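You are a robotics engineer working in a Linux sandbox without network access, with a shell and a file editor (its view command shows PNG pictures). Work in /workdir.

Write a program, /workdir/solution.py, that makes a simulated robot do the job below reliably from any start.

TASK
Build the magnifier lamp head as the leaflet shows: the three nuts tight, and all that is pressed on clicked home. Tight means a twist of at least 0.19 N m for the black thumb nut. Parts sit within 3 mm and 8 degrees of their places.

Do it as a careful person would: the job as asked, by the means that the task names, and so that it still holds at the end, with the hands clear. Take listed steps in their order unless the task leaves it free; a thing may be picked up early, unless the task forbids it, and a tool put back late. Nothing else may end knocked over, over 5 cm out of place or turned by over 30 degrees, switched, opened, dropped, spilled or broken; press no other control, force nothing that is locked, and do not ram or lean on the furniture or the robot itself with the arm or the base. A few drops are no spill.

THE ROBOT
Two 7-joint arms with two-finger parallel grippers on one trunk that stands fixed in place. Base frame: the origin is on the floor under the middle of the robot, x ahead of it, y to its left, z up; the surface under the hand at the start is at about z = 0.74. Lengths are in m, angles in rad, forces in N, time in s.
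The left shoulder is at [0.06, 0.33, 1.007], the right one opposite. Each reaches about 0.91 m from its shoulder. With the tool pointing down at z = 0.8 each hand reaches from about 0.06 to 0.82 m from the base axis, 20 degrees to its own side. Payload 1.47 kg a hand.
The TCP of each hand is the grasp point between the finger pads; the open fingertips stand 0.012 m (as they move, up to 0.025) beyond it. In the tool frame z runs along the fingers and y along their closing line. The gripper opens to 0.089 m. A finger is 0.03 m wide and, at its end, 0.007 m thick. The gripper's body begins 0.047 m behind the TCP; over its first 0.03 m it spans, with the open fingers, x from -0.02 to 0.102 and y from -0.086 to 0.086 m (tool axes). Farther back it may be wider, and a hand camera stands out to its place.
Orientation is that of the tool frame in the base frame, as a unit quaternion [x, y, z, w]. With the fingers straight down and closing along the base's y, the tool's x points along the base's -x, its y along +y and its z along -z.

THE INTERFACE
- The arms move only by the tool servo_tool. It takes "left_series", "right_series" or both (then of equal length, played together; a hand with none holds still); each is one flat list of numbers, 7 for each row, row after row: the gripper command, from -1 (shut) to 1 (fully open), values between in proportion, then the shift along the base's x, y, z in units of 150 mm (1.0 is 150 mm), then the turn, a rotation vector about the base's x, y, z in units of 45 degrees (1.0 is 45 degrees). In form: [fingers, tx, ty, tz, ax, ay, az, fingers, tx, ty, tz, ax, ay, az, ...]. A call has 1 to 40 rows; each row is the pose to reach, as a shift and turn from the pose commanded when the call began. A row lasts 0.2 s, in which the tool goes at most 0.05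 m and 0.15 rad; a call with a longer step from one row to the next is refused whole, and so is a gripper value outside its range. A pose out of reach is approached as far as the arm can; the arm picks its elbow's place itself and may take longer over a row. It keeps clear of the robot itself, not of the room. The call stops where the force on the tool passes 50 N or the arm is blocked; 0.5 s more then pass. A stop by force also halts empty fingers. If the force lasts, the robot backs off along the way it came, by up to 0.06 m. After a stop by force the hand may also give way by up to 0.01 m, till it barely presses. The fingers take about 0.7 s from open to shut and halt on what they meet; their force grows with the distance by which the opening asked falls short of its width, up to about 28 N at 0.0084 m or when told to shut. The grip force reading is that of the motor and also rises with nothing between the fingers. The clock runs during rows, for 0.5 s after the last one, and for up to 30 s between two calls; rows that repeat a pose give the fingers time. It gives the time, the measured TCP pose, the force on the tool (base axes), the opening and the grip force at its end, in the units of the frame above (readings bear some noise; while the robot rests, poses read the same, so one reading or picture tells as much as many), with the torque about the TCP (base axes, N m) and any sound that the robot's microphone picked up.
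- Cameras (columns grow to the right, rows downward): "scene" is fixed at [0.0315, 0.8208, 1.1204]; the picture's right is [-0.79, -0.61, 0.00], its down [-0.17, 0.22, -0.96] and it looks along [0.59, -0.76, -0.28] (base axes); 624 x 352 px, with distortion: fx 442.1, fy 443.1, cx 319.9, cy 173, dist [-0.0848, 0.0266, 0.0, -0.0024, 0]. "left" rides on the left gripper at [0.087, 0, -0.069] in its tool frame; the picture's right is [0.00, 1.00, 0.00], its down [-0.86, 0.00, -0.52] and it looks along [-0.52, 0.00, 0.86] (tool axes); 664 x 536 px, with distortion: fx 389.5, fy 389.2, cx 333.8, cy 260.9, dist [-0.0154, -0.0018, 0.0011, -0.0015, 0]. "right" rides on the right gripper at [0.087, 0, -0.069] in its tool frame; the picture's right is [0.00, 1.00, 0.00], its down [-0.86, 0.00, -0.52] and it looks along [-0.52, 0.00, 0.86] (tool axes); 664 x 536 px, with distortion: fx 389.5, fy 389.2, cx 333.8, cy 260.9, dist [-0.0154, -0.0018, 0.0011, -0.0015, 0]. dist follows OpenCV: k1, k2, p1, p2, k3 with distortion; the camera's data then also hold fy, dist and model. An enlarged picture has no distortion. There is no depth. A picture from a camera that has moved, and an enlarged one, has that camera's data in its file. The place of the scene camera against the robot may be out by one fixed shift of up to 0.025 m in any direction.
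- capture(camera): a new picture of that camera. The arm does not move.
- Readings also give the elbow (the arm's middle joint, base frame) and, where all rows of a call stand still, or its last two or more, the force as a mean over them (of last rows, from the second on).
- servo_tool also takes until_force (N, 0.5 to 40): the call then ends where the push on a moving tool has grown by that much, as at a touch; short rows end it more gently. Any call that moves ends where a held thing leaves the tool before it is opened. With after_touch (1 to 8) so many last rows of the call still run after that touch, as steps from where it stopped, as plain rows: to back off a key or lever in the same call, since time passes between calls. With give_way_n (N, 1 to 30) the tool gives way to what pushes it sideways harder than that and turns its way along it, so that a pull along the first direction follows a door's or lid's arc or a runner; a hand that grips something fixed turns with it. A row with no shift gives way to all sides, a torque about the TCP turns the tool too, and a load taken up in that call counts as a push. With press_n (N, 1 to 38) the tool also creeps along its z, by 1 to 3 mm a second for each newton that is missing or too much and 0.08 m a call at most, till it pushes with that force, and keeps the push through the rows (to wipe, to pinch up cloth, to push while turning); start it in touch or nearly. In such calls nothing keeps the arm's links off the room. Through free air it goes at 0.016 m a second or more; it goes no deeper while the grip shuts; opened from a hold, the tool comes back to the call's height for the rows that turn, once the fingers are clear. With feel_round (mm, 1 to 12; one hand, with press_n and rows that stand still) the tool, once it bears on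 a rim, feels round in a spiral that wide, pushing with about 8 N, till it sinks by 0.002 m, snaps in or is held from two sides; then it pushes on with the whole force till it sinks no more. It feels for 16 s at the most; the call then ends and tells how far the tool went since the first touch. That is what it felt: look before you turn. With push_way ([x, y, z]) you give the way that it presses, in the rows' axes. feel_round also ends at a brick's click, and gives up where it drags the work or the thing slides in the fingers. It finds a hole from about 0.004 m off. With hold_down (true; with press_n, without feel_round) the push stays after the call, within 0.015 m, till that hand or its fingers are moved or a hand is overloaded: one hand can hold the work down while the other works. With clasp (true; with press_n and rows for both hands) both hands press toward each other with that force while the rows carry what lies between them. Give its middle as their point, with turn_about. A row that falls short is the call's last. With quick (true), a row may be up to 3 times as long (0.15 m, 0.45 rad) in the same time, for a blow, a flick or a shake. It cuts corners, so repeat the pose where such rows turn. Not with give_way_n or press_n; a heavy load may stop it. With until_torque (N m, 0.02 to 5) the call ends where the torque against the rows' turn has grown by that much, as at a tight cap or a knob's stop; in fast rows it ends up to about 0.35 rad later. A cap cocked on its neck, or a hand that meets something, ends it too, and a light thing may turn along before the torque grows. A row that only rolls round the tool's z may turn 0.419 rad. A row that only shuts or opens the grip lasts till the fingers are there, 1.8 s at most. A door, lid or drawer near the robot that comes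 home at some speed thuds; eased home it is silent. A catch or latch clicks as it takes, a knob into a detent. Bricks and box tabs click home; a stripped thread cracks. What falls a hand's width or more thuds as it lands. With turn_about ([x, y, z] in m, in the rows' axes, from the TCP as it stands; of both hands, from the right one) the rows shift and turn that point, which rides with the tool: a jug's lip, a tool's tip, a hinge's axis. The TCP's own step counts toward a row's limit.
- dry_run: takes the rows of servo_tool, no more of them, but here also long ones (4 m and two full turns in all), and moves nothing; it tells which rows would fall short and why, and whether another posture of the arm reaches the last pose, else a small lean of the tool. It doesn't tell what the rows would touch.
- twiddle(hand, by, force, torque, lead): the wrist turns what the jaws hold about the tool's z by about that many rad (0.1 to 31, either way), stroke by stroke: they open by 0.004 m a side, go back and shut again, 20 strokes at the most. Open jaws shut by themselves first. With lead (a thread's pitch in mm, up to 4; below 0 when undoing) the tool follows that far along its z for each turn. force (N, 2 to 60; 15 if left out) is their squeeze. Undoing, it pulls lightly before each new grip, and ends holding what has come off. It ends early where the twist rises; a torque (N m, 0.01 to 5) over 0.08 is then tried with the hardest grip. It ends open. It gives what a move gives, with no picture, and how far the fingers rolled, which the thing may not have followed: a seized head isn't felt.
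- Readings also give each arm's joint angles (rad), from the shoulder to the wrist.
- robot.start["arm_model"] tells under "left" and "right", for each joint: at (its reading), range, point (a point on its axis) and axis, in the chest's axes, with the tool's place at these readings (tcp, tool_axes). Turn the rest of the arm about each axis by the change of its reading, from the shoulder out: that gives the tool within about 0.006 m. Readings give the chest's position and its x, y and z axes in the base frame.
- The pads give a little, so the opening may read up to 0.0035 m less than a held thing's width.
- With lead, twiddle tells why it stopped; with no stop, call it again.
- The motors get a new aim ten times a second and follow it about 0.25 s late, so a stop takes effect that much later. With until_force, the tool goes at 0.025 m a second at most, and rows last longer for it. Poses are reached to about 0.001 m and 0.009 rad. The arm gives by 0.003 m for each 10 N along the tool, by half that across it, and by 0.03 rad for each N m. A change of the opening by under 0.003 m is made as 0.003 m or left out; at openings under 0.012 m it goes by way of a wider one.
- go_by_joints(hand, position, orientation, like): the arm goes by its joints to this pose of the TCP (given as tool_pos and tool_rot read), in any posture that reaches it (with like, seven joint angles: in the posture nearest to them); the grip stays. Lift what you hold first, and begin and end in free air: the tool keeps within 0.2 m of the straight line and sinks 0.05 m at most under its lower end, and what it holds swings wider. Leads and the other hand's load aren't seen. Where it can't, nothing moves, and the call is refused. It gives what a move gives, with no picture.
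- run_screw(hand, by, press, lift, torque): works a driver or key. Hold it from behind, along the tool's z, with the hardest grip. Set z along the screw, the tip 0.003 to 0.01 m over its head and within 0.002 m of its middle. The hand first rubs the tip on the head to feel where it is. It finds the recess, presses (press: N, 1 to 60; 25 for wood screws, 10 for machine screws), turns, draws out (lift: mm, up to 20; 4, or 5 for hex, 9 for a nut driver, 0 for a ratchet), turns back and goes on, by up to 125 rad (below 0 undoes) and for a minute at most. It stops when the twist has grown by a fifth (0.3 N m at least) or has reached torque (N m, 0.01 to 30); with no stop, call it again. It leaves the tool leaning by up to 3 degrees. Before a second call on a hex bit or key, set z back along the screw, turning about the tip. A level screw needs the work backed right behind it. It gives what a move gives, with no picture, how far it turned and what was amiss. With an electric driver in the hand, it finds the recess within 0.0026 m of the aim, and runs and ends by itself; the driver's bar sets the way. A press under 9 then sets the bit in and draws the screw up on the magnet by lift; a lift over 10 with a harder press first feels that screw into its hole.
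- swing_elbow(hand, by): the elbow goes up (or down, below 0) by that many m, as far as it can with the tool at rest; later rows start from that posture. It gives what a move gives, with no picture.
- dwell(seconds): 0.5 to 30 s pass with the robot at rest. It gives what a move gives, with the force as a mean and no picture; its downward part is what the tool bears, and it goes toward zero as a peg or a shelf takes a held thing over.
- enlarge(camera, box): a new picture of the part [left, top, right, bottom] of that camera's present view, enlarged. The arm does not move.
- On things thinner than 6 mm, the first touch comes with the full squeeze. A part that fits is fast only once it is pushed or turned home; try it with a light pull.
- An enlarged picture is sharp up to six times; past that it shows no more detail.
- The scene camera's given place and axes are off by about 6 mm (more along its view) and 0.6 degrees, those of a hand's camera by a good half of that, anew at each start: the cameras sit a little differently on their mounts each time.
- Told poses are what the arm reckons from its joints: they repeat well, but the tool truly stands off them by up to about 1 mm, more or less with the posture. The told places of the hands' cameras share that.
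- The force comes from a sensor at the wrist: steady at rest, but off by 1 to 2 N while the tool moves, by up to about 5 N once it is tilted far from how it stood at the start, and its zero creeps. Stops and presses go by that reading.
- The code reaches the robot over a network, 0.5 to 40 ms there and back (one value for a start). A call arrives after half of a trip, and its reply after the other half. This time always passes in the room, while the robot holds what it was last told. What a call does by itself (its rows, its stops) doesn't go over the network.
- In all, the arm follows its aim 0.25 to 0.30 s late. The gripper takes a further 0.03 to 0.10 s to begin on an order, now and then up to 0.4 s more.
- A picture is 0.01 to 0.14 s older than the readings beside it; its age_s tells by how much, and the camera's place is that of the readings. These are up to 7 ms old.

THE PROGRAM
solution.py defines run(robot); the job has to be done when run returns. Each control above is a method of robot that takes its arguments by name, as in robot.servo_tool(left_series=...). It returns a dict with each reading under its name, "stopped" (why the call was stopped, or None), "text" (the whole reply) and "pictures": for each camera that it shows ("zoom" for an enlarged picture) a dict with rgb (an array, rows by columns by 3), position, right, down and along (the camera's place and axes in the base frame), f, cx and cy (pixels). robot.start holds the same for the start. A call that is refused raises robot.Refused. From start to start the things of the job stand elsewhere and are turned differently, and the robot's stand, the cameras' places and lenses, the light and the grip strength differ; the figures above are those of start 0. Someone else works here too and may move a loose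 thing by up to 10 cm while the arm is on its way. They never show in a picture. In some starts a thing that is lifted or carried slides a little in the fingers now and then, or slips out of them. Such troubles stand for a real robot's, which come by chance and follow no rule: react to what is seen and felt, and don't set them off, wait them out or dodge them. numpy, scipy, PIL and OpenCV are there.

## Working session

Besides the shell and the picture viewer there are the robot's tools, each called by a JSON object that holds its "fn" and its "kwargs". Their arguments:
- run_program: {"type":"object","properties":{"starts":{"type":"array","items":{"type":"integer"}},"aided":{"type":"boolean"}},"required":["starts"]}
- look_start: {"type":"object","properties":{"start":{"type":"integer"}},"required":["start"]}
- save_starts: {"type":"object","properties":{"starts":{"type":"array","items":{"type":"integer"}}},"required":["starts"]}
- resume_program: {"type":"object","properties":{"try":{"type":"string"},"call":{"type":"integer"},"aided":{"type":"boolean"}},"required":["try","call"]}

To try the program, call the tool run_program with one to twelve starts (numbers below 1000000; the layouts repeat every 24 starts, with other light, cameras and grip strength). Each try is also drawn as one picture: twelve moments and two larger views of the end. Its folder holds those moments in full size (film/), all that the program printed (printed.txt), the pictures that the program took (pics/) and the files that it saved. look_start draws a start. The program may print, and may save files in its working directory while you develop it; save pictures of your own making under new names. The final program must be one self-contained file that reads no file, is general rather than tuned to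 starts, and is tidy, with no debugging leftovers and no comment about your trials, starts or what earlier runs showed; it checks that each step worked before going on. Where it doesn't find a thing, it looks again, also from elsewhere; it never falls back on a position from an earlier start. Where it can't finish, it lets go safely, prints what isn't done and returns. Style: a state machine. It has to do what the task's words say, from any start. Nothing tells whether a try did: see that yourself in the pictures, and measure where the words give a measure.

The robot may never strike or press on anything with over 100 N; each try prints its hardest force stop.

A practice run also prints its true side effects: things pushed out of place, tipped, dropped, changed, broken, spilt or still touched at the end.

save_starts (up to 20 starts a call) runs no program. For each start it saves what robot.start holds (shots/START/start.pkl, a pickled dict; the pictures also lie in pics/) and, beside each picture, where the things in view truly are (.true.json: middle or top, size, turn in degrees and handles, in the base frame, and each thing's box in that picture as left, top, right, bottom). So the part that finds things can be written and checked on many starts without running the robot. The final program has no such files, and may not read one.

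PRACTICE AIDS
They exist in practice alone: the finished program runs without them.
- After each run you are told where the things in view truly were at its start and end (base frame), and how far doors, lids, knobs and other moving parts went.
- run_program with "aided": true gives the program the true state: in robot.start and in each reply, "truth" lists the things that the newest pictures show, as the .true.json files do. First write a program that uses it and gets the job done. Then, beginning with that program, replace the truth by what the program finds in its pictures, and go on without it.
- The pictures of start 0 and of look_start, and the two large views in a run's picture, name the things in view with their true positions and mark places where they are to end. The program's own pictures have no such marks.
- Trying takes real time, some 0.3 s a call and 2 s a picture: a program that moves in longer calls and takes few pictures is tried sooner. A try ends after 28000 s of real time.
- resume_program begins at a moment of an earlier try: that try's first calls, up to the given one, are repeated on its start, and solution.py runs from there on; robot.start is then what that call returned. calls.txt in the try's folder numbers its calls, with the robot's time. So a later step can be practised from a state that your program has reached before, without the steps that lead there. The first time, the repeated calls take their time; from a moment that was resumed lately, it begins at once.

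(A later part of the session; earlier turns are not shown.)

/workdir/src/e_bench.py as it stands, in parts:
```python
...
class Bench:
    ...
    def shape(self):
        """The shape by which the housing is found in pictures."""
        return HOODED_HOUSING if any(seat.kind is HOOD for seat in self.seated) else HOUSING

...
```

{"fn": "run_program", "kwargs": {"starts": [62,66,67,61,44,60], "aided": true}}

```text
start 62: the program ran to its end; ended at 4568 s after 3429 calls; force stops 0; side effects: none; picture: runs/047_start62/film.png
truly, at the start (base frame, m): cushion ring middle [0.791, -0.268, 0.754], turned 175.0 degrees; magnifier lens middle [0.527, -0.292, 0.757], turned -23.0 degrees; clamp ring middle [0.741, -0.133, 0.756], turned -90.0 degrees; black thumb nut middle [0.478, -0.175, 0.752], turned 106.0 degrees; black thumb nut middle [0.469, -0.107, 0.747], turned -138.0 degrees; black thumb nut middle [0.625, -0.192, 0.757], turned -80.0 degrees; yellow bulb unit middle [0.577, 0.184, 0.759], turned 164.0 degrees; yellow bulb unit middle [0.467, 0.096, 0.749], turned 172.0 degrees; yellow bulb unit middle [0.53, 0.477, 0.749], turned 178.0 degrees; purple bulb unit middle [0.549, 0.282, 0.759], turned 11.0 degrees; purple bulb unit middle [0.469, 0.208, 0.749], turned -88.0 degrees; purple bulb unit middle [0.491, 0.404, 0.759], turned 138.0 degrees; lamp driver middle [0.667, -0.339, 0.76], turned -2.0 degrees; red plug-in fuse middle [0.711, -0.227, 0.755], turned 26.0 degrees; neck hood middle [0.769, 0.137, 0.768], turned -90.0 degrees; dimmer knob middle [0.769, -0.021, 0.758], turned -90.0 degrees
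truly, at the end (base frame, m): cushion ring middle [0.599, 0.058, 0.762], turned 157.0 degrees; magnifier lens middle [0.6, 0.059, 0.774], turned 6.0 degrees; clamp ring middle [0.61, 0.059, 0.788], turned -91.0 degrees; black thumb nut middle [0.659, 0.058, 0.792], turned -90.0 degrees; black thumb nut middle [0.57, 0.111, 0.792], turned -145.0 degrees; black thumb nut middle [0.568, 0.008, 0.792], turned -80.0 degrees; yellow bulb unit middle [0.598, -0.025, 0.767], turned 144.0 degrees; yellow bulb unit middle [0.527, 0.102, 0.767], turned -53.0 degrees; yellow bulb unit middle [0.673, 0.1, 0.767], turned 80.0 degrees; purple bulb unit middle [0.601, 0.143, 0.767], turned -8.0 degrees; purple bulb unit middle [0.671, 0.016, 0.767], turned 45.0 degrees; purple bulb unit middle [0.526, 0.018, 0.767], turned 88.0 degrees; red plug-in fuse middle [0.762, 0.056, 0.768], turned 89.0 degrees; neck hood middle [0.742, 0.056, 0.777], turned -91.0 degrees; dimmer knob middle [0.742, 0.056, 0.794], turned -82.0 degrees; diffuser ring middle [0.599, 0.059, 0.782], turned -111.0 degrees
ALIGN: the fingers hold 0.0 mm, not the cushion ring
ALIGN: the fingers hold 0.0 mm, not the cushion ring
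ALIGN: forced in align
TICK_OFF: forced before tick-off
INSERT: forced after insert
ALIGN: forced in align
RUN_DOWN: forced in run-down
ALIGN: the yellow bulb unit has moved in the fingers
INSERT: forced after insert
ALIGN: forced in align
TICK_OFF: forced before tick-off
INSERT: forced after insert
ALIGN: forced in align
INSERT: forced after insert
TICK_OFF: forced before tick-off
INSERT: forced after insert
open 0 slack 0
time 4567.7 calls 3429 views 552

start 66: the program ran to its end; ended at 5782 s after 4323 calls; force stops 0; side effects: none; picture: runs/047_start66/film.png
truly, at the start (base frame, m): cushion ring middle [0.8, -0.276, 0.754], turned -145.0 degrees; magnifier lens middle [0.518, -0.291, 0.757], turned 52.0 degrees; clamp ring middle [0.741, -0.133, 0.756], turned -90.0 degrees; black thumb nut middle [0.629, -0.135, 0.757], turned -57.0 degrees; black thumb nut middle [0.473, -0.107, 0.747], turned -143.0 degrees; black thumb nut middle [0.656, -0.216, 0.757], turned 94.0 degrees; yellow bulb unit middle [0.539, 0.197, 0.759], turned -90.0 degrees; yellow bulb unit middle [0.474, 0.183, 0.749], turned 134.0 degrees; yellow bulb unit middle [0.46, 0.249, 0.749], turned 89.0 degrees; purple bulb unit middle [0.488, 0.318, 0.759], turned 39.0 degrees; purple bulb unit middle [0.493, 0.416, 0.759], turned -136.0 degrees; purple bulb unit middle [0.548, 0.482, 0.749], turned -4.0 degrees; lamp driver middle [0.586, -0.079, 0.76], turned -104.0 degrees; red plug-in fuse middle [0.645, -0.274, 0.755], turned 68.0 degrees; neck hood middle [0.769, 0.137, 0.768], turned -90.0 degrees; dimmer knob middle [0.469, 0.069, 0.748], turned -104.0 degrees
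truly, at the end (base frame, m): cushion ring middle [0.603, 0.058, 0.762], turned -118.0 degrees; magnifier lens middle [0.604, 0.058, 0.774], turned 79.0 degrees; clamp ring middle [0.614, 0.058, 0.788], turned -90.0 degrees; black thumb nut middle [0.573, 0.006, 0.792], turned -60.0 degrees; black thumb nut middle [0.663, 0.058, 0.792], turned -95.0 degrees; black thumb nut middle [0.573, 0.11, 0.792], turned 99.0 degrees; yellow bulb unit middle [0.53, 0.101, 0.767], turned -108.0 degrees; yellow bulb unit middle [0.603, -0.026, 0.767], turned 39.0 degrees; yellow bulb unit middle [0.676, 0.1, 0.767], turned -149.0 degrees; purple bulb unit middle [0.53, 0.017, 0.767], turned 11.0 degrees; purple bulb unit middle [0.603, 0.142, 0.767], turned -168.0 degrees; purple bulb unit middle [0.676, 0.016, 0.767], turned -90.0 degrees; lamp driver middle [0.734, 0.058, 0.769], turned -91.0 degrees; neck hood middle [0.746, 0.058, 0.777], turned -90.0 degrees; dimmer knob middle [0.746, 0.058, 0.794], turned -89.0 degrees; diffuser ring middle [0.603, 0.058, 0.782], turned -131.0 degrees
TICK_OFF: forced before tick-off
INSERT: forced after insert
ALIGN: forced in align
RUN_DOWN: forced in run-down
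INSPECT: the thumb nut is not where it was
NUDGE: no hand can take or move the thumb nut
INSERT: forced after insert
ALIGN: forced in align
TICK_OFF: forced before tick-off
INSERT: forced after insert
ALIGN: forced in align
INSERT: forced after insert
TICK_OFF: forced before tick-off
INSERT: forced after insert
ALIGN: forced in align
INSERT: forced after insert
open 0 slack 0
time 5782.3 calls 4323 views 620

start 67: the program ran to its end; ended at 4109 s after 3162 calls; force stops 0; side effects: none; picture: runs/047_start67/film.png
truly, at the start (base frame, m): cushion ring middle [0.621, -0.4, 0.754], turned -88.0 degrees; magnifier lens middle [0.418, -0.387, 0.757], turned 79.0 degrees; clamp ring middle [0.641, -0.233, 0.756], turned -90.0 degrees; black thumb nut middle [0.553, -0.234, 0.757], turned 106.0 degrees; black thumb nut middle [0.372, -0.195, 0.747], turned -104.0 degrees; black thumb nut middle [0.403, -0.294, 0.757], turned -8.0 degrees; yellow bulb unit middle [0.439, 0.097, 0.759], turned -90.0 degrees; yellow bulb unit middle [0.413, 0.292, 0.759], turned -96.0 degrees; yellow bulb unit middle [0.53, 0.377, 0.749], turned -1.0 degrees; purple bulb unit middle [0.39, 0.355, 0.759], turned -27.0 degrees; purple bulb unit middle [0.371, 0.279, 0.749], turned -27.0 degrees; purple bulb unit middle [0.372, 0.169, 0.749], turned -89.0 degrees; lamp driver middle [0.356, -0.098, 0.75], turned 121.0 degrees; red plug-in fuse middle [0.694, -0.329, 0.755], turned -137.0 degrees; neck hood middle [0.669, 0.037, 0.768], turned -90.0 degrees; dimmer knob middle [0.669, -0.121, 0.758], turned -90.0 degrees
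truly, at the end (base frame, m): cushion ring middle [0.501, -0.042, 0.762], turned -45.0 degrees; magnifier lens middle [0.501, -0.042, 0.774], turned 122.0 degrees; clamp ring middle [0.512, -0.042, 0.788], turned -92.0 degrees; black thumb nut middle [0.469, -0.092, 0.792], turned 82.0 degrees; black thumb nut middle [0.473, 0.012, 0.792], turned -114.0 degrees; black thumb nut middle [0.561, -0.044, 0.792], turned -30.0 degrees; yellow bulb unit middle [0.43, 0.003, 0.767], turned -97.0 degrees; yellow bulb unit middle [0.498, -0.125, 0.767], turned -91.0 degrees; yellow bulb unit middle [0.576, -0.002, 0.767], turned -33.0 degrees; purple bulb unit middle [0.572, -0.086, 0.767], turned -76.0 degrees; purple bulb unit middle [0.505, 0.042, 0.767], turned 50.0 degrees; purple bulb unit middle [0.427, -0.081, 0.767], turned 42.0 degrees; lamp driver middle [0.632, -0.047, 0.769], turned 88.0 degrees; neck hood middle [0.644, -0.047, 0.777], turned -92.0 degrees; dimmer knob middle [0.644, -0.047, 0.794], turned -84.0 degrees; diffuser ring middle [0.501, -0.041, 0.782], turned -117.0 degrees
TICK_OFF: forced before tick-off
INSERT: forced after insert
ALIGN: forced in align
RUN_DOWN: forced in run-down
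INSERT: forced after insert
ALIGN: forced in align
TICK_OFF: forced before tick-off
SET_DOWN: there is no place to set the purple bulb unit down
SET_DOWN: there is no place to set the fuse down
RECOVER: there is no place to set the fuse down
RECOVER: it found no way there; nothing moved
INSERT: forced after insert
ALIGN: forced in align
INSERT: forced after insert
TICK_OFF: forced before tick-off
INSERT: forced after insert
ALIGN: forced in align
INSERT: forced after insert
open 0 slack 0
time 4109.1 calls 3162 views 501

start 61: the program ran to its end; ended at 3880 s after 3019 calls; force stops 0; side effects: none; picture: runs/047_start61/film.png
truly, at the start (base frame, m): cushion ring middle [0.745, -0.403, 0.754], turned 23.0 degrees; magnifier lens middle [0.621, -0.373, 0.757], turned -90.0 degrees; clamp ring middle [0.741, -0.233, 0.756], turned -90.0 degrees; black thumb nut middle [0.535, -0.434, 0.757], turned 100.0 degrees; black thumb nut middle [0.575, -0.2, 0.757], turned 51.0 degrees; black thumb nut middle [0.649, -0.248, 0.757], turned 159.0 degrees; yellow bulb unit middle [0.652, 0.118, 0.759], turned 6.0 degrees; yellow bulb unit middle [0.52, 0.373, 0.749], turned -83.0 degrees; yellow bulb unit middle [0.492, 0.093, 0.759], turned 161.0 degrees; purple bulb unit middle [0.505, 0.287, 0.759], turned 144.0 degrees; purple bulb unit middle [0.494, 0.241, 0.759], turned 92.0 degrees; purple bulb unit middle [0.714, 0.133, 0.759], turned -70.0 degrees; lamp driver middle [0.468, -0.322, 0.755], turned 165.0 degrees; red plug-in fuse middle [0.519, -0.277, 0.755], turned -28.0 degrees; neck hood middle [0.769, 0.037, 0.768], turned -90.0 degrees; dimmer knob middle [0.638, -0.199, 0.758], turned 162.0 degrees
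truly, at the end (base frame, m): cushion ring middle [0.604, -0.04, 0.762], turned 68.0 degrees; magnifier lens middle [0.604, -0.04, 0.774], turned -60.0 degrees; clamp ring middle [0.614, -0.041, 0.788], turned -92.0 degrees; black thumb nut middle [0.574, 0.012, 0.792], turned 106.0 degrees; black thumb nut middle [0.663, -0.042, 0.792], turned 36.0 degrees; black thumb nut middle [0.572, -0.092, 0.792], turned 146.0 degrees; yellow bulb unit middle [0.531, 0.003, 0.767], turned -9.0 degrees; yellow bulb unit middle [0.602, -0.124, 0.767], turned -92.0 degrees; yellow bulb unit middle [0.677, 0.0, 0.767], turned 164.0 degrees; purple bulb unit middle [0.53, -0.081, 0.767], turned 104.0 degrees; purple bulb unit middle [0.675, -0.084, 0.767], turned 52.0 degrees; purple bulb unit middle [0.605, 0.044, 0.767], turned -73.0 degrees; neck hood middle [0.746, -0.043, 0.777], turned -91.0 degrees; dimmer knob middle [0.746, -0.043, 0.794], turned 173.0 degrees; diffuser ring middle [0.603, -0.04, 0.782], turned -110.0 degrees
ALIGN: forced in align
TICK_OFF: forced before tick-off
INSERT: forced after insert
ALIGN: forced in align
NUDGE: no hand can take or move the thumb nut
RUN_DOWN: forced in run-down
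INSERT: forced after insert
ALIGN: forced in align
TICK_OFF: forced before tick-off
INSERT: forced after insert
ALIGN: forced in align
INSERT: forced after insert
TICK_OFF: forced before tick-off
INSERT: forced after insert
open 0 slack 0
time 3879.6 calls 3019 views 496

start 44: the program ran to its end; ended at 4542 s after 3438 calls; force stops 0; side effects: none; picture: runs/047_start44/film.png
truly, at the start (base frame, m): cushion ring middle [0.639, -0.389, 0.754], turned 114.0 degrees; magnifier lens middle [0.509, -0.414, 0.757], turned -18.0 degrees; clamp ring middle [0.741, -0.233, 0.756], turned -90.0 degrees; black thumb nut middle [0.471, -0.126, 0.747], turned 37.0 degrees; black thumb nut middle [0.782, -0.421, 0.757], turned -61.0 degrees; black thumb nut middle [0.764, -0.349, 0.757], turned -88.0 degrees; yellow bulb unit middle [0.577, 0.088, 0.759], turned 113.0 degrees; yellow bulb unit middle [0.565, 0.327, 0.759], turned -162.0 degrees; yellow bulb unit middle [0.53, 0.314, 0.759], turned 72.0 degrees; purple bulb unit middle [0.503, 0.172, 0.759], turned 108.0 degrees; purple bulb unit middle [0.683, 0.082, 0.759], turned -96.0 degrees; purple bulb unit middle [0.594, 0.369, 0.749], turned -104.0 degrees; lamp driver middle [0.521, -0.199, 0.76], turned 161.0 degrees; red plug-in fuse middle [0.606, -0.268, 0.759], turned -90.0 degrees; neck hood middle [0.769, 0.037, 0.768], turned -90.0 degrees; dimmer knob middle [0.769, -0.121, 0.758], turned -90.0 degrees
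truly, at the end (base frame, m): cushion ring middle [0.604, -0.042, 0.762], turned 150.0 degrees; magnifier lens middle [0.604, -0.041, 0.774], turned 25.0 degrees; clamp ring middle [0.615, -0.042, 0.788], turned -91.0 degrees; black thumb nut middle [0.575, 0.01, 0.792], turned 34.0 degrees; black thumb nut middle [0.664, -0.043, 0.792], turned -69.0 degrees; black thumb nut middle [0.574, -0.094, 0.792], turned -76.0 degrees; yellow bulb unit middle [0.603, -0.126, 0.767], turned 99.0 degrees; yellow bulb unit middle [0.532, 0.001, 0.767], turned 165.0 degrees; yellow bulb unit middle [0.678, -0.001, 0.767], turned 41.0 degrees; purple bulb unit middle [0.677, -0.085, 0.767], turned 66.0 degrees; purple bulb unit middle [0.531, -0.083, 0.767], turned -82.0 degrees; purple bulb unit middle [0.605, 0.042, 0.767], turned -134.0 degrees; lamp driver middle [0.735, -0.043, 0.769], turned 89.0 degrees; red plug-in fuse middle [0.767, -0.044, 0.768], turned -90.0 degrees; neck hood middle [0.747, -0.044, 0.777], turned -91.0 degrees; dimmer knob middle [0.747, -0.044, 0.794], turned -79.0 degrees
ALIGN: forced in align
PICK: the right hand did not get where it was sent
TICK_OFF: forced before tick-off
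INSERT: forced after insert
ALIGN: forced in align
NUDGE: no hand can take or move the thumb nut
NUDGE: no hand can take or move the thumb nut
INSPECT: the thumb nut is not where it was
RUN_DOWN: forced in run-down
INSERT: forced after insert
NUDGE: no hand can take or move the yellow bulb unit
ALIGN: forced in align
TICK_OFF: forced before tick-off
INSERT: forced after insert
ALIGN: forced in align
INSERT: forced after insert
TICK_OFF: forced before tick-off
INSERT: forced after insert
open 0 slack 0
time 4542.2 calls 3438 views 599

start 60: the program ran to its end; ended at 4555 s after 3479 calls; force stops 0; side effects: none; picture: runs/047_start60/film.png
truly, at the start (base frame, m): cushion ring middle [0.646, -0.373, 0.754], turned -90.0 degrees; magnifier lens middle [0.525, -0.404, 0.757], turned 6.0 degrees; clamp ring middle [0.641, -0.233, 0.756], turned -90.0 degrees; black thumb nut middle [0.37, -0.193, 0.752], turned -102.0 degrees; black thumb nut middle [0.632, -0.459, 0.747], turned -79.0 degrees; black thumb nut middle [0.439, -0.34, 0.757], turned 3.0 degrees; yellow bulb unit middle [0.439, 0.097, 0.759], turned -90.0 degrees; yellow bulb unit middle [0.455, 0.271, 0.759], turned -136.0 degrees; yellow bulb unit middle [0.431, 0.366, 0.749], turned -147.0 degrees; purple bulb unit middle [0.379, 0.363, 0.749], turned -123.0 degrees; purple bulb unit middle [0.4, 0.317, 0.759], turned -33.0 degrees; purple bulb unit middle [0.367, 0.223, 0.749], turned 82.0 degrees; lamp driver middle [0.374, -0.263, 0.757], turned 134.0 degrees; red plug-in fuse middle [0.449, -0.384, 0.755], turned 20.0 degrees; neck hood middle [0.669, 0.037, 0.768], turned -90.0 degrees; dimmer knob middle [0.669, -0.121, 0.758], turned -90.0 degrees
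truly, at the end (base frame, m): cushion ring middle [0.504, -0.04, 0.762], turned -50.0 degrees; magnifier lens middle [0.504, -0.039, 0.774], turned 48.0 degrees; clamp ring middle [0.514, -0.04, 0.788], turned -92.0 degrees; black thumb nut middle [0.564, -0.042, 0.792], turned -30.0 degrees; black thumb nut middle [0.475, 0.013, 0.792], turned -59.0 degrees; black thumb nut middle [0.472, -0.091, 0.792], turned 9.0 degrees; yellow bulb unit middle [0.578, 0.0, 0.767], turned -94.0 degrees; yellow bulb unit middle [0.432, 0.005, 0.767], turned -172.0 degrees; yellow bulb unit middle [0.501, -0.124, 0.767], turned 174.0 degrees; purple bulb unit middle [0.507, 0.044, 0.767], turned -34.0 degrees; purple bulb unit middle [0.575, -0.084, 0.767], turned -70.0 degrees; purple bulb unit middle [0.43, -0.079, 0.767], turned -53.0 degrees; neck hood middle [0.647, -0.045, 0.777], turned -92.0 degrees; dimmer knob middle [0.647, -0.045, 0.794], turned -88.0 degrees; diffuser ring middle [0.504, -0.04, 0.782], turned -115.0 degrees; blue lead middle [0.569, -0.66, 0.743]
TICK_OFF: forced before tick-off
INSERT: forced after insert
PICK: the right hand did not get where it was sent
ALIGN: forced in align
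INSPECT: the thumb nut is not where it was
RUN_DOWN: forced in run-down
INSERT: forced after insert
ALIGN: forced in align
TICK_OFF: forced before tick-off
ALIGN: the purple bulb unit has moved in the fingers
INSERT: forced after insert
ALIGN: forced in align
INSERT: forced after insert
TICK_OFF: forced before tick-off
INSERT: forced after insert
ALIGN: the diffuser ring has moved in the fingers
ALIGN: the diffuser ring has moved in the fingers
ALIGN: forced in align
INSERT: forced after insert
open 0 slack 0
time 4555.1 calls 3479 views 598
```

```bash
cd /workdir; grep -H "TROUBLE" runs/047*/log.txt | grep -v forced | sed 's#runs/047_start##; s#/log.txt:##'; grep -H "DONE diffuser" runs/047*/log.txt; grep -c UNSCREW runs/047*/log.txt; python3 - <<'EOF'
import cv2,glob,numpy as np
ims=[]
for s in (62,66,67,61,44,60):
    f=sorted(glob.glob(f'/workdir/runs/047_start{s}/film/*.png')); print(s,len(f),f[-1].split('/')[-1],end='; ')
    im=cv2.imread(f[-1]); im=cv2.resize(im,(620,int(620*im.shape[0]/im.shape[1]))); cv2.putText(im,str(s),(5,25),0,.9,(0,255,255),2); ims.append(im)
cv2.imwrite('/tmp/m.png',np.vstack([np.hstack(ims[:3]),np.hstack(ims[3:])]))
EOF
```

```text
44  290.2 TROUBLE the right hand did not get where it was sent
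44  882.3 TROUBLE no hand can take or move the thumb nut
44  973.5 TROUBLE no hand can take or move the thumb nut
44 1529.7 TROUBLE the thumb nut is not where it was
44 3087.7 TROUBLE no hand can take or move the yellow bulb unit
60  421.6 TROUBLE the right hand did not get where it was sent
60  714.5 TROUBLE the thumb nut is not where it was
60 3091.9 TROUBLE the purple bulb unit has moved in the fingers
60 4100.1 TROUBLE the diffuser ring has moved in the fingers
60 4210.4 TROUBLE the diffuser ring has moved in the fingers
61  756.1 TROUBLE no hand can take or move the thumb nut
62  170.4 TROUBLE the fingers hold 0.0 mm, not the cushion ring
62  318.9 TROUBLE the fingers hold 0.0 mm, not the cushion ring
62 2811.3 TROUBLE the yellow bulb unit has moved in the fingers
66 2316.9 TROUBLE the thumb nut is not where it was
66 2403.7 TROUBLE no hand can take or move the thumb nut
67 2851.1 TROUBLE there is no place to set the purple bulb unit down
67 3054.5 TROUBLE there is no place to set the fuse down
67 3059.4 TROUBLE there is no place to set the fuse down
runs/047_start44/log.txt: 4536.3   DONE diffuser ring [604.8 -41.9 781.2] TRUE none
runs/047_start60/log.txt: 4548.9   DONE diffuser ring [504.7 -39.2 781. ] TRUE none
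runs/047_start61/log.txt: 3871.1   DONE diffuser ring [602.7 -39.4 781.8] TRUE none
runs/047_start62/log.txt: 4561.9   DONE diffuser ring [598.3  59.2 781.2] TRUE none
runs/047_start66/log.txt: 5775.9   DONE diffuser ring [602.5  58.4 781.3] TRUE none
runs/047_start67/log.txt: 4103.1   DONE diffuser ring [500.2 -41.9 781.8] TRUE none
runs/047_start44/log.txt:0
runs/047_start60/log.txt:0
runs/047_start61/log.txt:0
runs/047_start62/log.txt:0
runs/047_start66/log.txt:2
runs/047_start67/log.txt:0
62 12 11_4568s.png; 66 12 11_5782s.png; 67 12 11_4109s.png; 61 12 11_3880s.png; 44 12 11_4542s.png; 60 12 11_4555s.png; 
```

View /tmp/m.png

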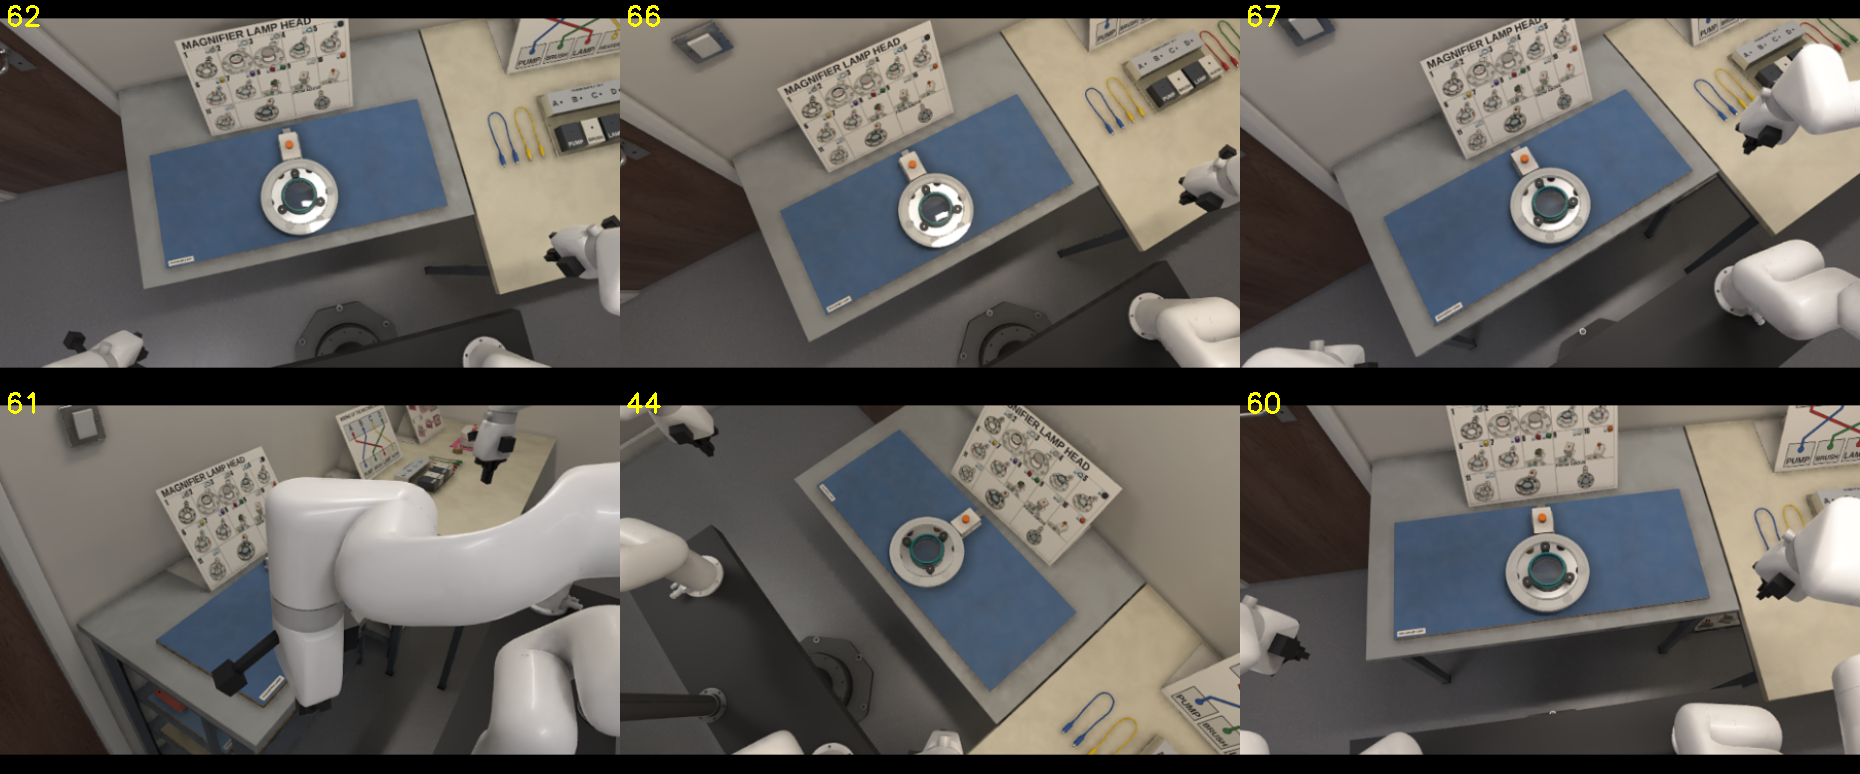

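```bash
cd /workdir; cat src/f_plans.py
```

```text
# ---------------------------------------------------------------------------------------------
# The choice of grasps
# ---------------------------------------------------------------------------------------------

SPINS = np.arange(24) * 15 * DEG
PICK_PITCHES = np.array([-10, -5, 0, 5, 12, 22, 35, 48]) * DEG
PITCH_RANGE = -12 * DEG, 72 * DEG
TOPPLE_LIMIT = 24 * DEG
NUT_WIDTH = 24 * MM
RIM_OPENING = 16 * MM
STROKE = 64 * DEG
TOOL_BODY = Shape([Block((-20, -50, -77), (20, 50, -47)), Block((-32, -50, -120), (35, 50, -77)),
                   Block((60, -25, -95), (105, 25, -47)), Block((-57, -25, -120), (-31, 25, -78)),
                   *(Tube(0, 48, z - 30, z) for z in range(-120, -300, -30))])


@functools.lru_cache(maxsize=None)
def tool_points(*gaps):
    """Points all over the tool, with its fingers at each of these openings."""
    return np.concatenate([TOOL_BODY.skin(16 * MM),
                           *(block.skin(max(4 * MM, (block.high - block.low).min() / 2))
                             for gap in gaps for block in fingers(gap).solids)])


def fingertips(width, play):
    """Points round the ends of the fingers while they close on this width."""
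    return np.array([(x * MM, side * (gap / 2 + out * MM), tip_length(gap) - back * MM)
                     for side in (1, -1) for gap, out in ((width, 0), (width + play, 7))
                     for x in range(-16, 17, 8) for back in (0, 12)])


def tool_at(corner, pitch, gap):
    """The tool's pose with the low corner of its fingertips at this point."""
    R = attitude(0.0, pitch)
    return Pose(corner - R @ (-16 * MM, 0, tip_length(gap)), R)


@dataclass
class Plan:
    """How an arm takes a thing, and what then.

    It goes to its seat with this spin, or else is set down where the finishers can take it.
    """
    arm: Arm
    thing: Thing
    grasp: Pose
    width: float
    opening: float
    merit: float
    spin: float = None
    release_pitch: float = 0.0
    finishers: list = None

    @property
    def pick(self):
        """The tool's pose at the thing; it leans a little where the arm is too short otherwise."""
        tool = self.thing.pose @ self.grasp
        lean = np.clip((7 * MM - self.arm.slack(tool)) / WRIST_BEHIND, 0, 5 * DEG)
        if self.thing.kind.small or not lean:
            return tool
        tip = tool @ (UP * tip_length(self.width))
        R = turn(np.cross(heading(azimuth(self.arm.wrist(tool))), UP) * lean)
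        return Pose(tip + R @ (tool.p - tip), R @ tool.R)


def shortlist(plans):
    """The best few plans of each arm, best first."""
    tried = collections.Counter()
    for plan in sorted(plans, key=lambda plan: -plan.merit):
        tried[plan.arm] += 1
        if tried[plan.arm] <= 6:
            yield plan


class Planner:
    def __init__(self, bench, arms):
        self.bench, self.arms = bench, arms
        self.balked = set()

    def rate(self, arm, tool, gaps, but=None, least=1 * MM):
        """From 0 to 2 for a pose in reach and clear of things, else minus infinity."""
        comfort = arm.comfort(tool)
        if comfort < 0:
            return -np.inf
        twists = arm.twist_at(tool) + DEG * np.array([-30, 0, 30])
        if tool.R[2, 2] > -0.75 and self.bench.wrist_clearance(
                np.array([arm.wrist_joint(tool, twist) for twist in twists])) < 0:
            return -np.inf
        clearance = self.bench.clearance(tool @ tool_points(*gaps), but)
        return comfort + min(clearance / (5 * MM), 1) if clearance >= least else -np.inf

    def at_seat(self, seat, spin, grasp, height):
        return self.bench.housing @ seat.pose(height) @ level(yaw=spin) @ grasp

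    def at_nut(self, seat, flip, swing=0.0):
        """The tool's pose round a nut, outward of it so that the fingers swing past the collar."""
        grasp = Pose((10 * MM, 0, tip_length(NUT_WIDTH)), attitude(flip))
        return self.at_seat(seat, azimuth(seat.at) + swing, grasp, seat.home + 6.7)

    def seatings(self, arm, seat, thing):
        """For each of the kind's grips: its grasp, its width, and its rating at each spin."""
        kind = seat.kind
        for pitch, *corner in kind.grips:
            width, point = kind.body.reach(corner)
            grasp = tool_at(point, pitch * DEG, width)
            spins = SPINS[::12] if kind.symmetry == 2 else SPINS
            ratings = {spin: self.rate(arm, self.at_seat(seat, spin, grasp, seat.clear_at),
                                       (width, width + kind.letting_go), thing) - pitch / 50
                       for spin in spins}
            yield grasp, width, {spin: r for spin, r in ratings.items() if r > -np.inf}

    def to_seat(self, thing, seat, favourite):
        """The best plan that takes an upright thing straight to its seat, if there is one."""
        kind, plans, self.balked = thing.kind, [], set()
        if thing.pose.tilt > (6 if kind.small else 40) * DEG:
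            return None
        for arm in self.arms:
            for grasp, width, seatings in self.seatings(arm, seat, thing):
                spins = SPINS[::12] if kind.symmetry == 2 else SPINS
                for spin in spins if seatings else ():
                    plan = Plan(arm, thing, level(yaw=spin) @ grasp, width, width + 11 * MM, 0.0)
                    pick = plan.pick
                    rating = self.rate(arm, pick, (width, plan.opening), thing, 1.5 * MM)
                    options = [
                        (there - 0.25 * abs(arm.twist_at(pick) - arm.twist_at(
                            self.at_seat(seat, other, grasp, seat.entered))), other - spin)
                        for other, there in seatings.items() if rating > -np.inf
                        if not kind.symmetry or abs(wrap((other - spin) * kind.symmetry)) < 0.01]
                    if options:
                        there, plan.spin = max(options)
                        plan.merit = rating + there + arm.slack(pick) + 0.7 * (arm is favourite)
                        plans.append(plan)
        self.balked = {plan.arm for plan in plans}
        return next((plan for plan in shortlist(plans) if plan.arm.can_reach(
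            [plan.pick, self.at_seat(seat, plan.spin, plan.grasp, seat.entered)])), None)

    def loose_grasps(self, thing, play):
        """Families of grasps from which the thing can be set down again.

        Gives for each whether the thing then stands, and its plans without an arm, best first.
        """
        shape, up = thing.kind.shape, thing.pose.R[2]
        aside, deep = (grid.ravel() * MM for grid in
                       np.meshgrid(np.arange(-17.5, 18, 2.5), np.arange(-4, 14, 1.0)))
        shifts = np.column_stack([aside, 0 * aside, deep])
        bands = 10 * np.round(aside / (7.5 * MM)) + np.round(deep / (6 * MM))
        holds = [hold for hold in thing.kind.body.holds(up) if abs(hold.axis @ up) < 0.4]
        for hold, sign, pitch in itertools.product(holds, (1, -1), PICK_PITCHES):
            y = sign * hold.axis
            down = np.cross(y, np.cross(y, up))
            z = turn(y * pitch) @ down / np.linalg.norm(down)
            tip = UP * tip_length(hold.width)
            R = np.transpose([np.cross(y, z), y, z])
            base = Pose(hold.contacts.mean(axis=0) - R @ tip, R)
            inside = base.inverse() @ hold.contacts - tip - shifts[:, None]
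            touching = (abs(inside[..., 0]) < 15 * MM) & (inside[..., 2] < -2 * MM)
            cover = touching.mean(axis=1)
            depth = -(inside[..., 2] * touching).sum(axis=1) / np.maximum(touching.sum(axis=1), 1)
            tips = base @ (fingertips(hold.width, play) + shifts[:, None])
            ends = thing.pose @ tips
            above = np.minimum(self.bench.above_ground(ends), tips[..., 2] - hold.floor)
            room = np.where(cover > 0.15, above.min(axis=1) - 0.8 * MM, 0)
            if thing.kind.small:
                near = self.bench.room(ends[room > 0].reshape(-1, 3), thing)
                room[room > 0] = np.minimum(room[room > 0], near.reshape(-1, ends.shape[1]).min(1))
            merits = (np.minimum(cover / 0.6, 1) + np.minimum(depth / (12 * MM), 0.5)
                      + np.minimum(room / (7 * MM), 0.3) - abs(aside) / 0.05 - abs(pitch) / 1.75)
            for quarters in (0, 1, -1) if abs(y[2]) < 0.5 else (None,):
                wanted = pitch if quarters is None else wrap(pitch_of(R) - quarters * np.pi / 2)
                release = np.clip(wanted, *PITCH_RANGE)
                upward = attitude(0.0, release)[2]
                foot = (base.inverse() @ shape.points @ upward).min() - shifts @ upward
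                lowest = (tool_points(hold.width) @ upward).min()
                usable = np.flatnonzero((room > 1 * MM) & (lowest - foot > 2 * MM))
                if abs(wanted - release) < TOPPLE_LIMIT and len(usable):
                    order = usable[np.argsort(-merits[usable])]
                    firsts = order[np.sort(np.unique(bands[order], return_index=True)[1])]
                    yield quarters == 0, [
                        Plan(None, thing, base @ Pose(shifts[i]), hold.width, hold.width + play,
                             merits[i] - 2 * abs(wanted - release), release_pitch=release)
                        for i in firsts]

    def feasible(self, arm, family):
        """Those plans of a family that the arm can carry out."""
        for plan in (replace(plan, arm=arm) for plan in family):
            gaps, least = (plan.width, plan.opening), 0.15 * (plan.opening - plan.width)
            plan.merit += self.rate(arm, plan.pick, gaps, plan.thing, least) / 2
            if plan.merit > -np.inf:
                yield plan

    def finishers(self, thing, seat):
        """The arms that can get to the seat with the thing."""
        return [arm for arm in self.arms
                if any(ratings for *_, ratings in self.seatings(arm, seat, thing))]

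    def to_rest(self, thing, finishers):
        """The best plan that sets the thing down where and how these arms can take it better."""
        finishers = [arm for arm in finishers if arm not in self.balked] or finishers
        for play in (10 * MM, 4.5 * MM):
            families = sorted(self.loose_grasps(thing, play), key=lambda pair: -pair[1][0].merit)
            for stands in (True, False):
                plans = []
                for (upright, family), arm in itertools.product(families, self.arms):
                    if upright == stands and len(plans) < 60:
                        plans += itertools.islice(self.feasible(arm, family), 2)
                for plan in shortlist(plans):
                    plan.finishers, pick = finishers, [plan.pick]
                    if plan.arm.can_reach(pick) and next(self.rests(plan, pick), None):
                        return plan
        return None

    def rests(self, plan, before=()):
        """Poses of the tool that set the thing on a free spot within the finishers' reach."""
        arm, thing, shape = plan.arm, plan.thing, plan.thing.kind.shape
        spots, spare = self.bench.free_spots(thing)
        stretch = np.min([np.linalg.norm((spots - other.shoulder)[:, :2], axis=1)
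                          for other in plan.finishers], axis=0)
        cost = (np.linalg.norm(spots - thing.middle, axis=1) - 5 * spare
                + 5 * np.maximum(stretch - 0.62, 0) + 5 * np.maximum(0.3 - stretch, 0))
        twist, asked, choices = arm.twist_at(plan.pick), 0, []
        for index in np.argsort(cost)[:150]:
            if any(apart(spots[index], other) < 0.03 for other in choices):
                continue
            choices.append(spots[index])
            options = []
            for yaw in SPINS:
                tool = Pose(R=attitude(yaw, plan.release_pitch))
                held = tool @ plan.grasp.inverse()
                tool.p = (spots[index] - (held @ shape.middle) * (1, 1, 0)
                          - UP * (held @ shape.points)[:, 2].min())
                outward = heading(azimuth(spots[index] - arm.shoulder))
                rating = self.rate(arm, tool, (plan.width, plan.opening), thing, 4 * MM)
                options.append((rating - 0.15 * abs(arm.twist_at(tool) - twist)
                                + 0.7 * held.R[:, 2] @ outward, yaw, tool))
            for rating, _, tool in sorted(options, reverse=True)[:9:4]:
                if rating > 0.5:
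                    if arm.can_reach([*before, tool]):
                        yield tool
                    asked += 1
            if asked > 8:
                return

    def drags(self, thing):
        """Short ways along which the thing can slide, first those toward room and easy reach."""
        bench, shape, options = self.bench, thing.kind.shape, []
        halo = np.concatenate([circle(shape.radius / MM + out, z, count=16)[:, :3]
                               for out in (0, 6, 12) for z in (-3, 8)]) + thing.middle

        def leeway(drag):
            points = thing.pose @ shape.points + drag
            return min(bench.room(points, thing).min(), bench.above_ground(points).min(), 0)

        least = leeway(0) - 2 * MM
        for angle in SPINS:
            for drag in np.arange(5, 45, 5)[:, None] * MM * heading(angle):
                if leeway(drag) < least or not bench.on_table(thing.middle + drag - (0.01, 0, 0)):
                    break
                stretch = min(apart(thing.middle + drag, arm.shoulder) for arm in self.arms)
                options.append((np.mean(bench.room(halo + drag, thing) > 0) + np.linalg.norm(drag)
                                - 2 * abs(stretch - 0.5), len(options), drag))
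        return [drag for *_, drag in sorted(options, reverse=True)]

    def for_nudge(self, thing):
        """An arm, its pose with shut fingertips on the thing's top, and a way to drag it."""
        points = thing.pose @ thing.kind.shape.points
        top = points[points[:, 2] > points[:, 2].max() - 1 * MM].mean(axis=0)
        options = []
        for arm, twist, x, y in itertools.product(self.arms, SPINS, (0, 8, 15), (0, -6, 6)):
            tool = arm.vantage(top, twist, tip_length(0.0)) @ Pose((x * MM, y * MM, 0))
            rating = self.rate(arm, tool, (0.0,), thing) - x / 20 - abs(y) / 10
            if rating > -np.inf:
                options.append((rating, len(options), arm, tool))
        for drag, (*_, arm, tool) in itertools.product(self.drags(thing)[:40],
                                                       sorted(options, reverse=True)[:20]):
            if all(self.rate(arm, tool.shifted(part * drag), (0.0,), thing) > -np.inf
                   for part in (1, 0.5)) and arm.can_reach([tool]):
                return arm, tool, drag
        raise Trouble(f"no hand can take or move the {thing.kind.name}")

    def for_press(self, thing, seat, arms):
        """An arm, and its pose with the fingertips on the seated part's top."""
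        kind, options = seat.kind, []
        top = UP * kind.shape.solids[0].lid()[0, 2]
        for arm, pitch, spin in itertools.product(arms, (0, 12, 24, 36), SPINS):
            corner = top - (0 if pitch else 16 * MM, 0, 0)
            tool = self.at_seat(seat, spin, tool_at(corner, pitch * DEG, kind.straddle), seat.home)
            rating = self.rate(arm, tool, (kind.straddle,), thing, 2 * MM)
            options.append((rating - pitch / 30 - 0.1 * abs(arm.twist_at(tool) - arm.twist)
                            + 0.5 * (arm is arms[0]), len(options), arm, tool))
        for rating, _, arm, tool in sorted(options, reverse=True)[:8]:
            if rating > -np.inf and arm.can_reach([tool]):
                return arm, tool
        raise Trouble(f"no hand can press the {kind.name} home")

    def slack_over(self, seats, shift):
        """What an upright hand has to spare at the worst of these seats, the housing shifted so."""
        spots = [self.at_nut(seat, 0.0).p if seat.kind is NUT
                 else self.bench.housing @ seat.pose(seat.mouth + 20).p for seat in seats]
        return min((max(arm.slack(Pose(spot + shift, attitude(0.0))) for arm in self.arms)
                    for spot in spots), default=np.inf)

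    def at_rim(self, shift):
        """The tool's pose where it pinches the housing's rim to pull it by this shift."""
        corner = np.array([-16, 98.8, 20.5]) * MM
        return level(self.bench.housing.p, azimuth(shift) - np.pi / 2) @ tool_at(corner, 0, 4 * MM)

    def for_drawing_near(self, seats):
        """An arm and a small shift of the housing that brings these seats into easy reach.

        It leaves room for the fingers at the loose parts, as far as that can be.
        """
        bench, options = self.bench, []
        others = [thing.obstacle() for thing in bench.things if not bench.in_housing(thing.middle)]
        for length, angle in itertools.product(np.arange(4, 44, 2) * MM, SPINS):
            shift = length * heading(angle)
            if self.slack_over(seats, shift) > 12 * MM:
                skin = bench.housing.shifted(shift) @ HOUSING.skin(0.01)
                rooms = [shape.distance(pose.inverse() @ skin).min() for shape, pose in others]
                crowding = sum(max(20 * MM - room, 0) + 3 * max(4 * MM - room, 0) for room in rooms)
                options.append((length + 2 * crowding, angle, shift))
        for *_, shift in sorted(options):
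            arm = min(self.arms, key=lambda arm: apart(bench.housing.p + 10 * shift, arm.shoulder))
            if self.rate(arm, self.at_rim(shift), (RIM_OPENING,)) > -np.inf:
                return arm, shift
        raise Trouble("the housing is out of reach")
```

```bash
cd /workdir; ls; ls src dev; wc -l src/*; cat dev/lg.sh; ls runs 2>/dev/null | tail -20
```

```text
dev
lib0.py
lib1.py
mont.py
pics
runs
shots
solution.py
src
src_bak_0100
src_bak_0240
src_bak_0330
src_bak_0350
src_bak_0530
src_bak_1030
src_bak_2233
src_bak_2335
start0
dev:
askew.py
awk.py
build.sh
cal.pkl
cal0.npy
calchk.py
collect.py
data.py
dims.py
drawn.py
ed.py
faults.py
final_045.py
geo.py
hooks.py
layouts.py
lg.sh
m1.py
m2.py
m3.py
m4.py
m5.py
margins.py
mkresume.py
mkset.py
moves.py
nutmap.py
probe_t.py
reachmap.py
replay.py
rings.py
set.pkl
setbacks.py
show.py
small.pkl
smalls.py
stackfaults.py
stock.py
t1.py
t2.py
t3.py
t4.py
t5.py
t6.py
t7.py
t8.py
top.py
tplan.py
trec.py

src:
a_geometry.py
b_parts.py
c_vision.py
d_arm.py
e_bench.py
f_plans.py
g_job.py
   259 src/a_geometry.py
   252 src/b_parts.py
   477 src/c_vision.py
   365 src/d_arm.py
   261 src/e_bench.py
   327 src/f_plans.py
   727 src/g_job.py
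  2668 total
#!/bin/bash
# lg.sh run from to
awk -v a=${2:-0} -v b=${3:-99999} '$1>=a && $1<=b' /workdir/runs/$1/log.txt | grep -v "CHOOSE\|DRAW_NEAR\|DECIDE\|RECOVER\|CALIBRATE\|TICK_OFF\|fit pick\|fit recognise\|stopped in row.*TOUCH" | sed 's/np.float64//g; s/array//g; s/  */ /g; s/elbow/e/' | cut -c1-${4:-190}
045_start56
045_start58
046_start44
046_start45
046_start46
046_start47
046_start60
046_start61
046_start62
046_start63
046_start64
046_start65
046_start66
046_start67
047_start44
047_start60
047_start61
047_start62
047_start66
047_start67
```

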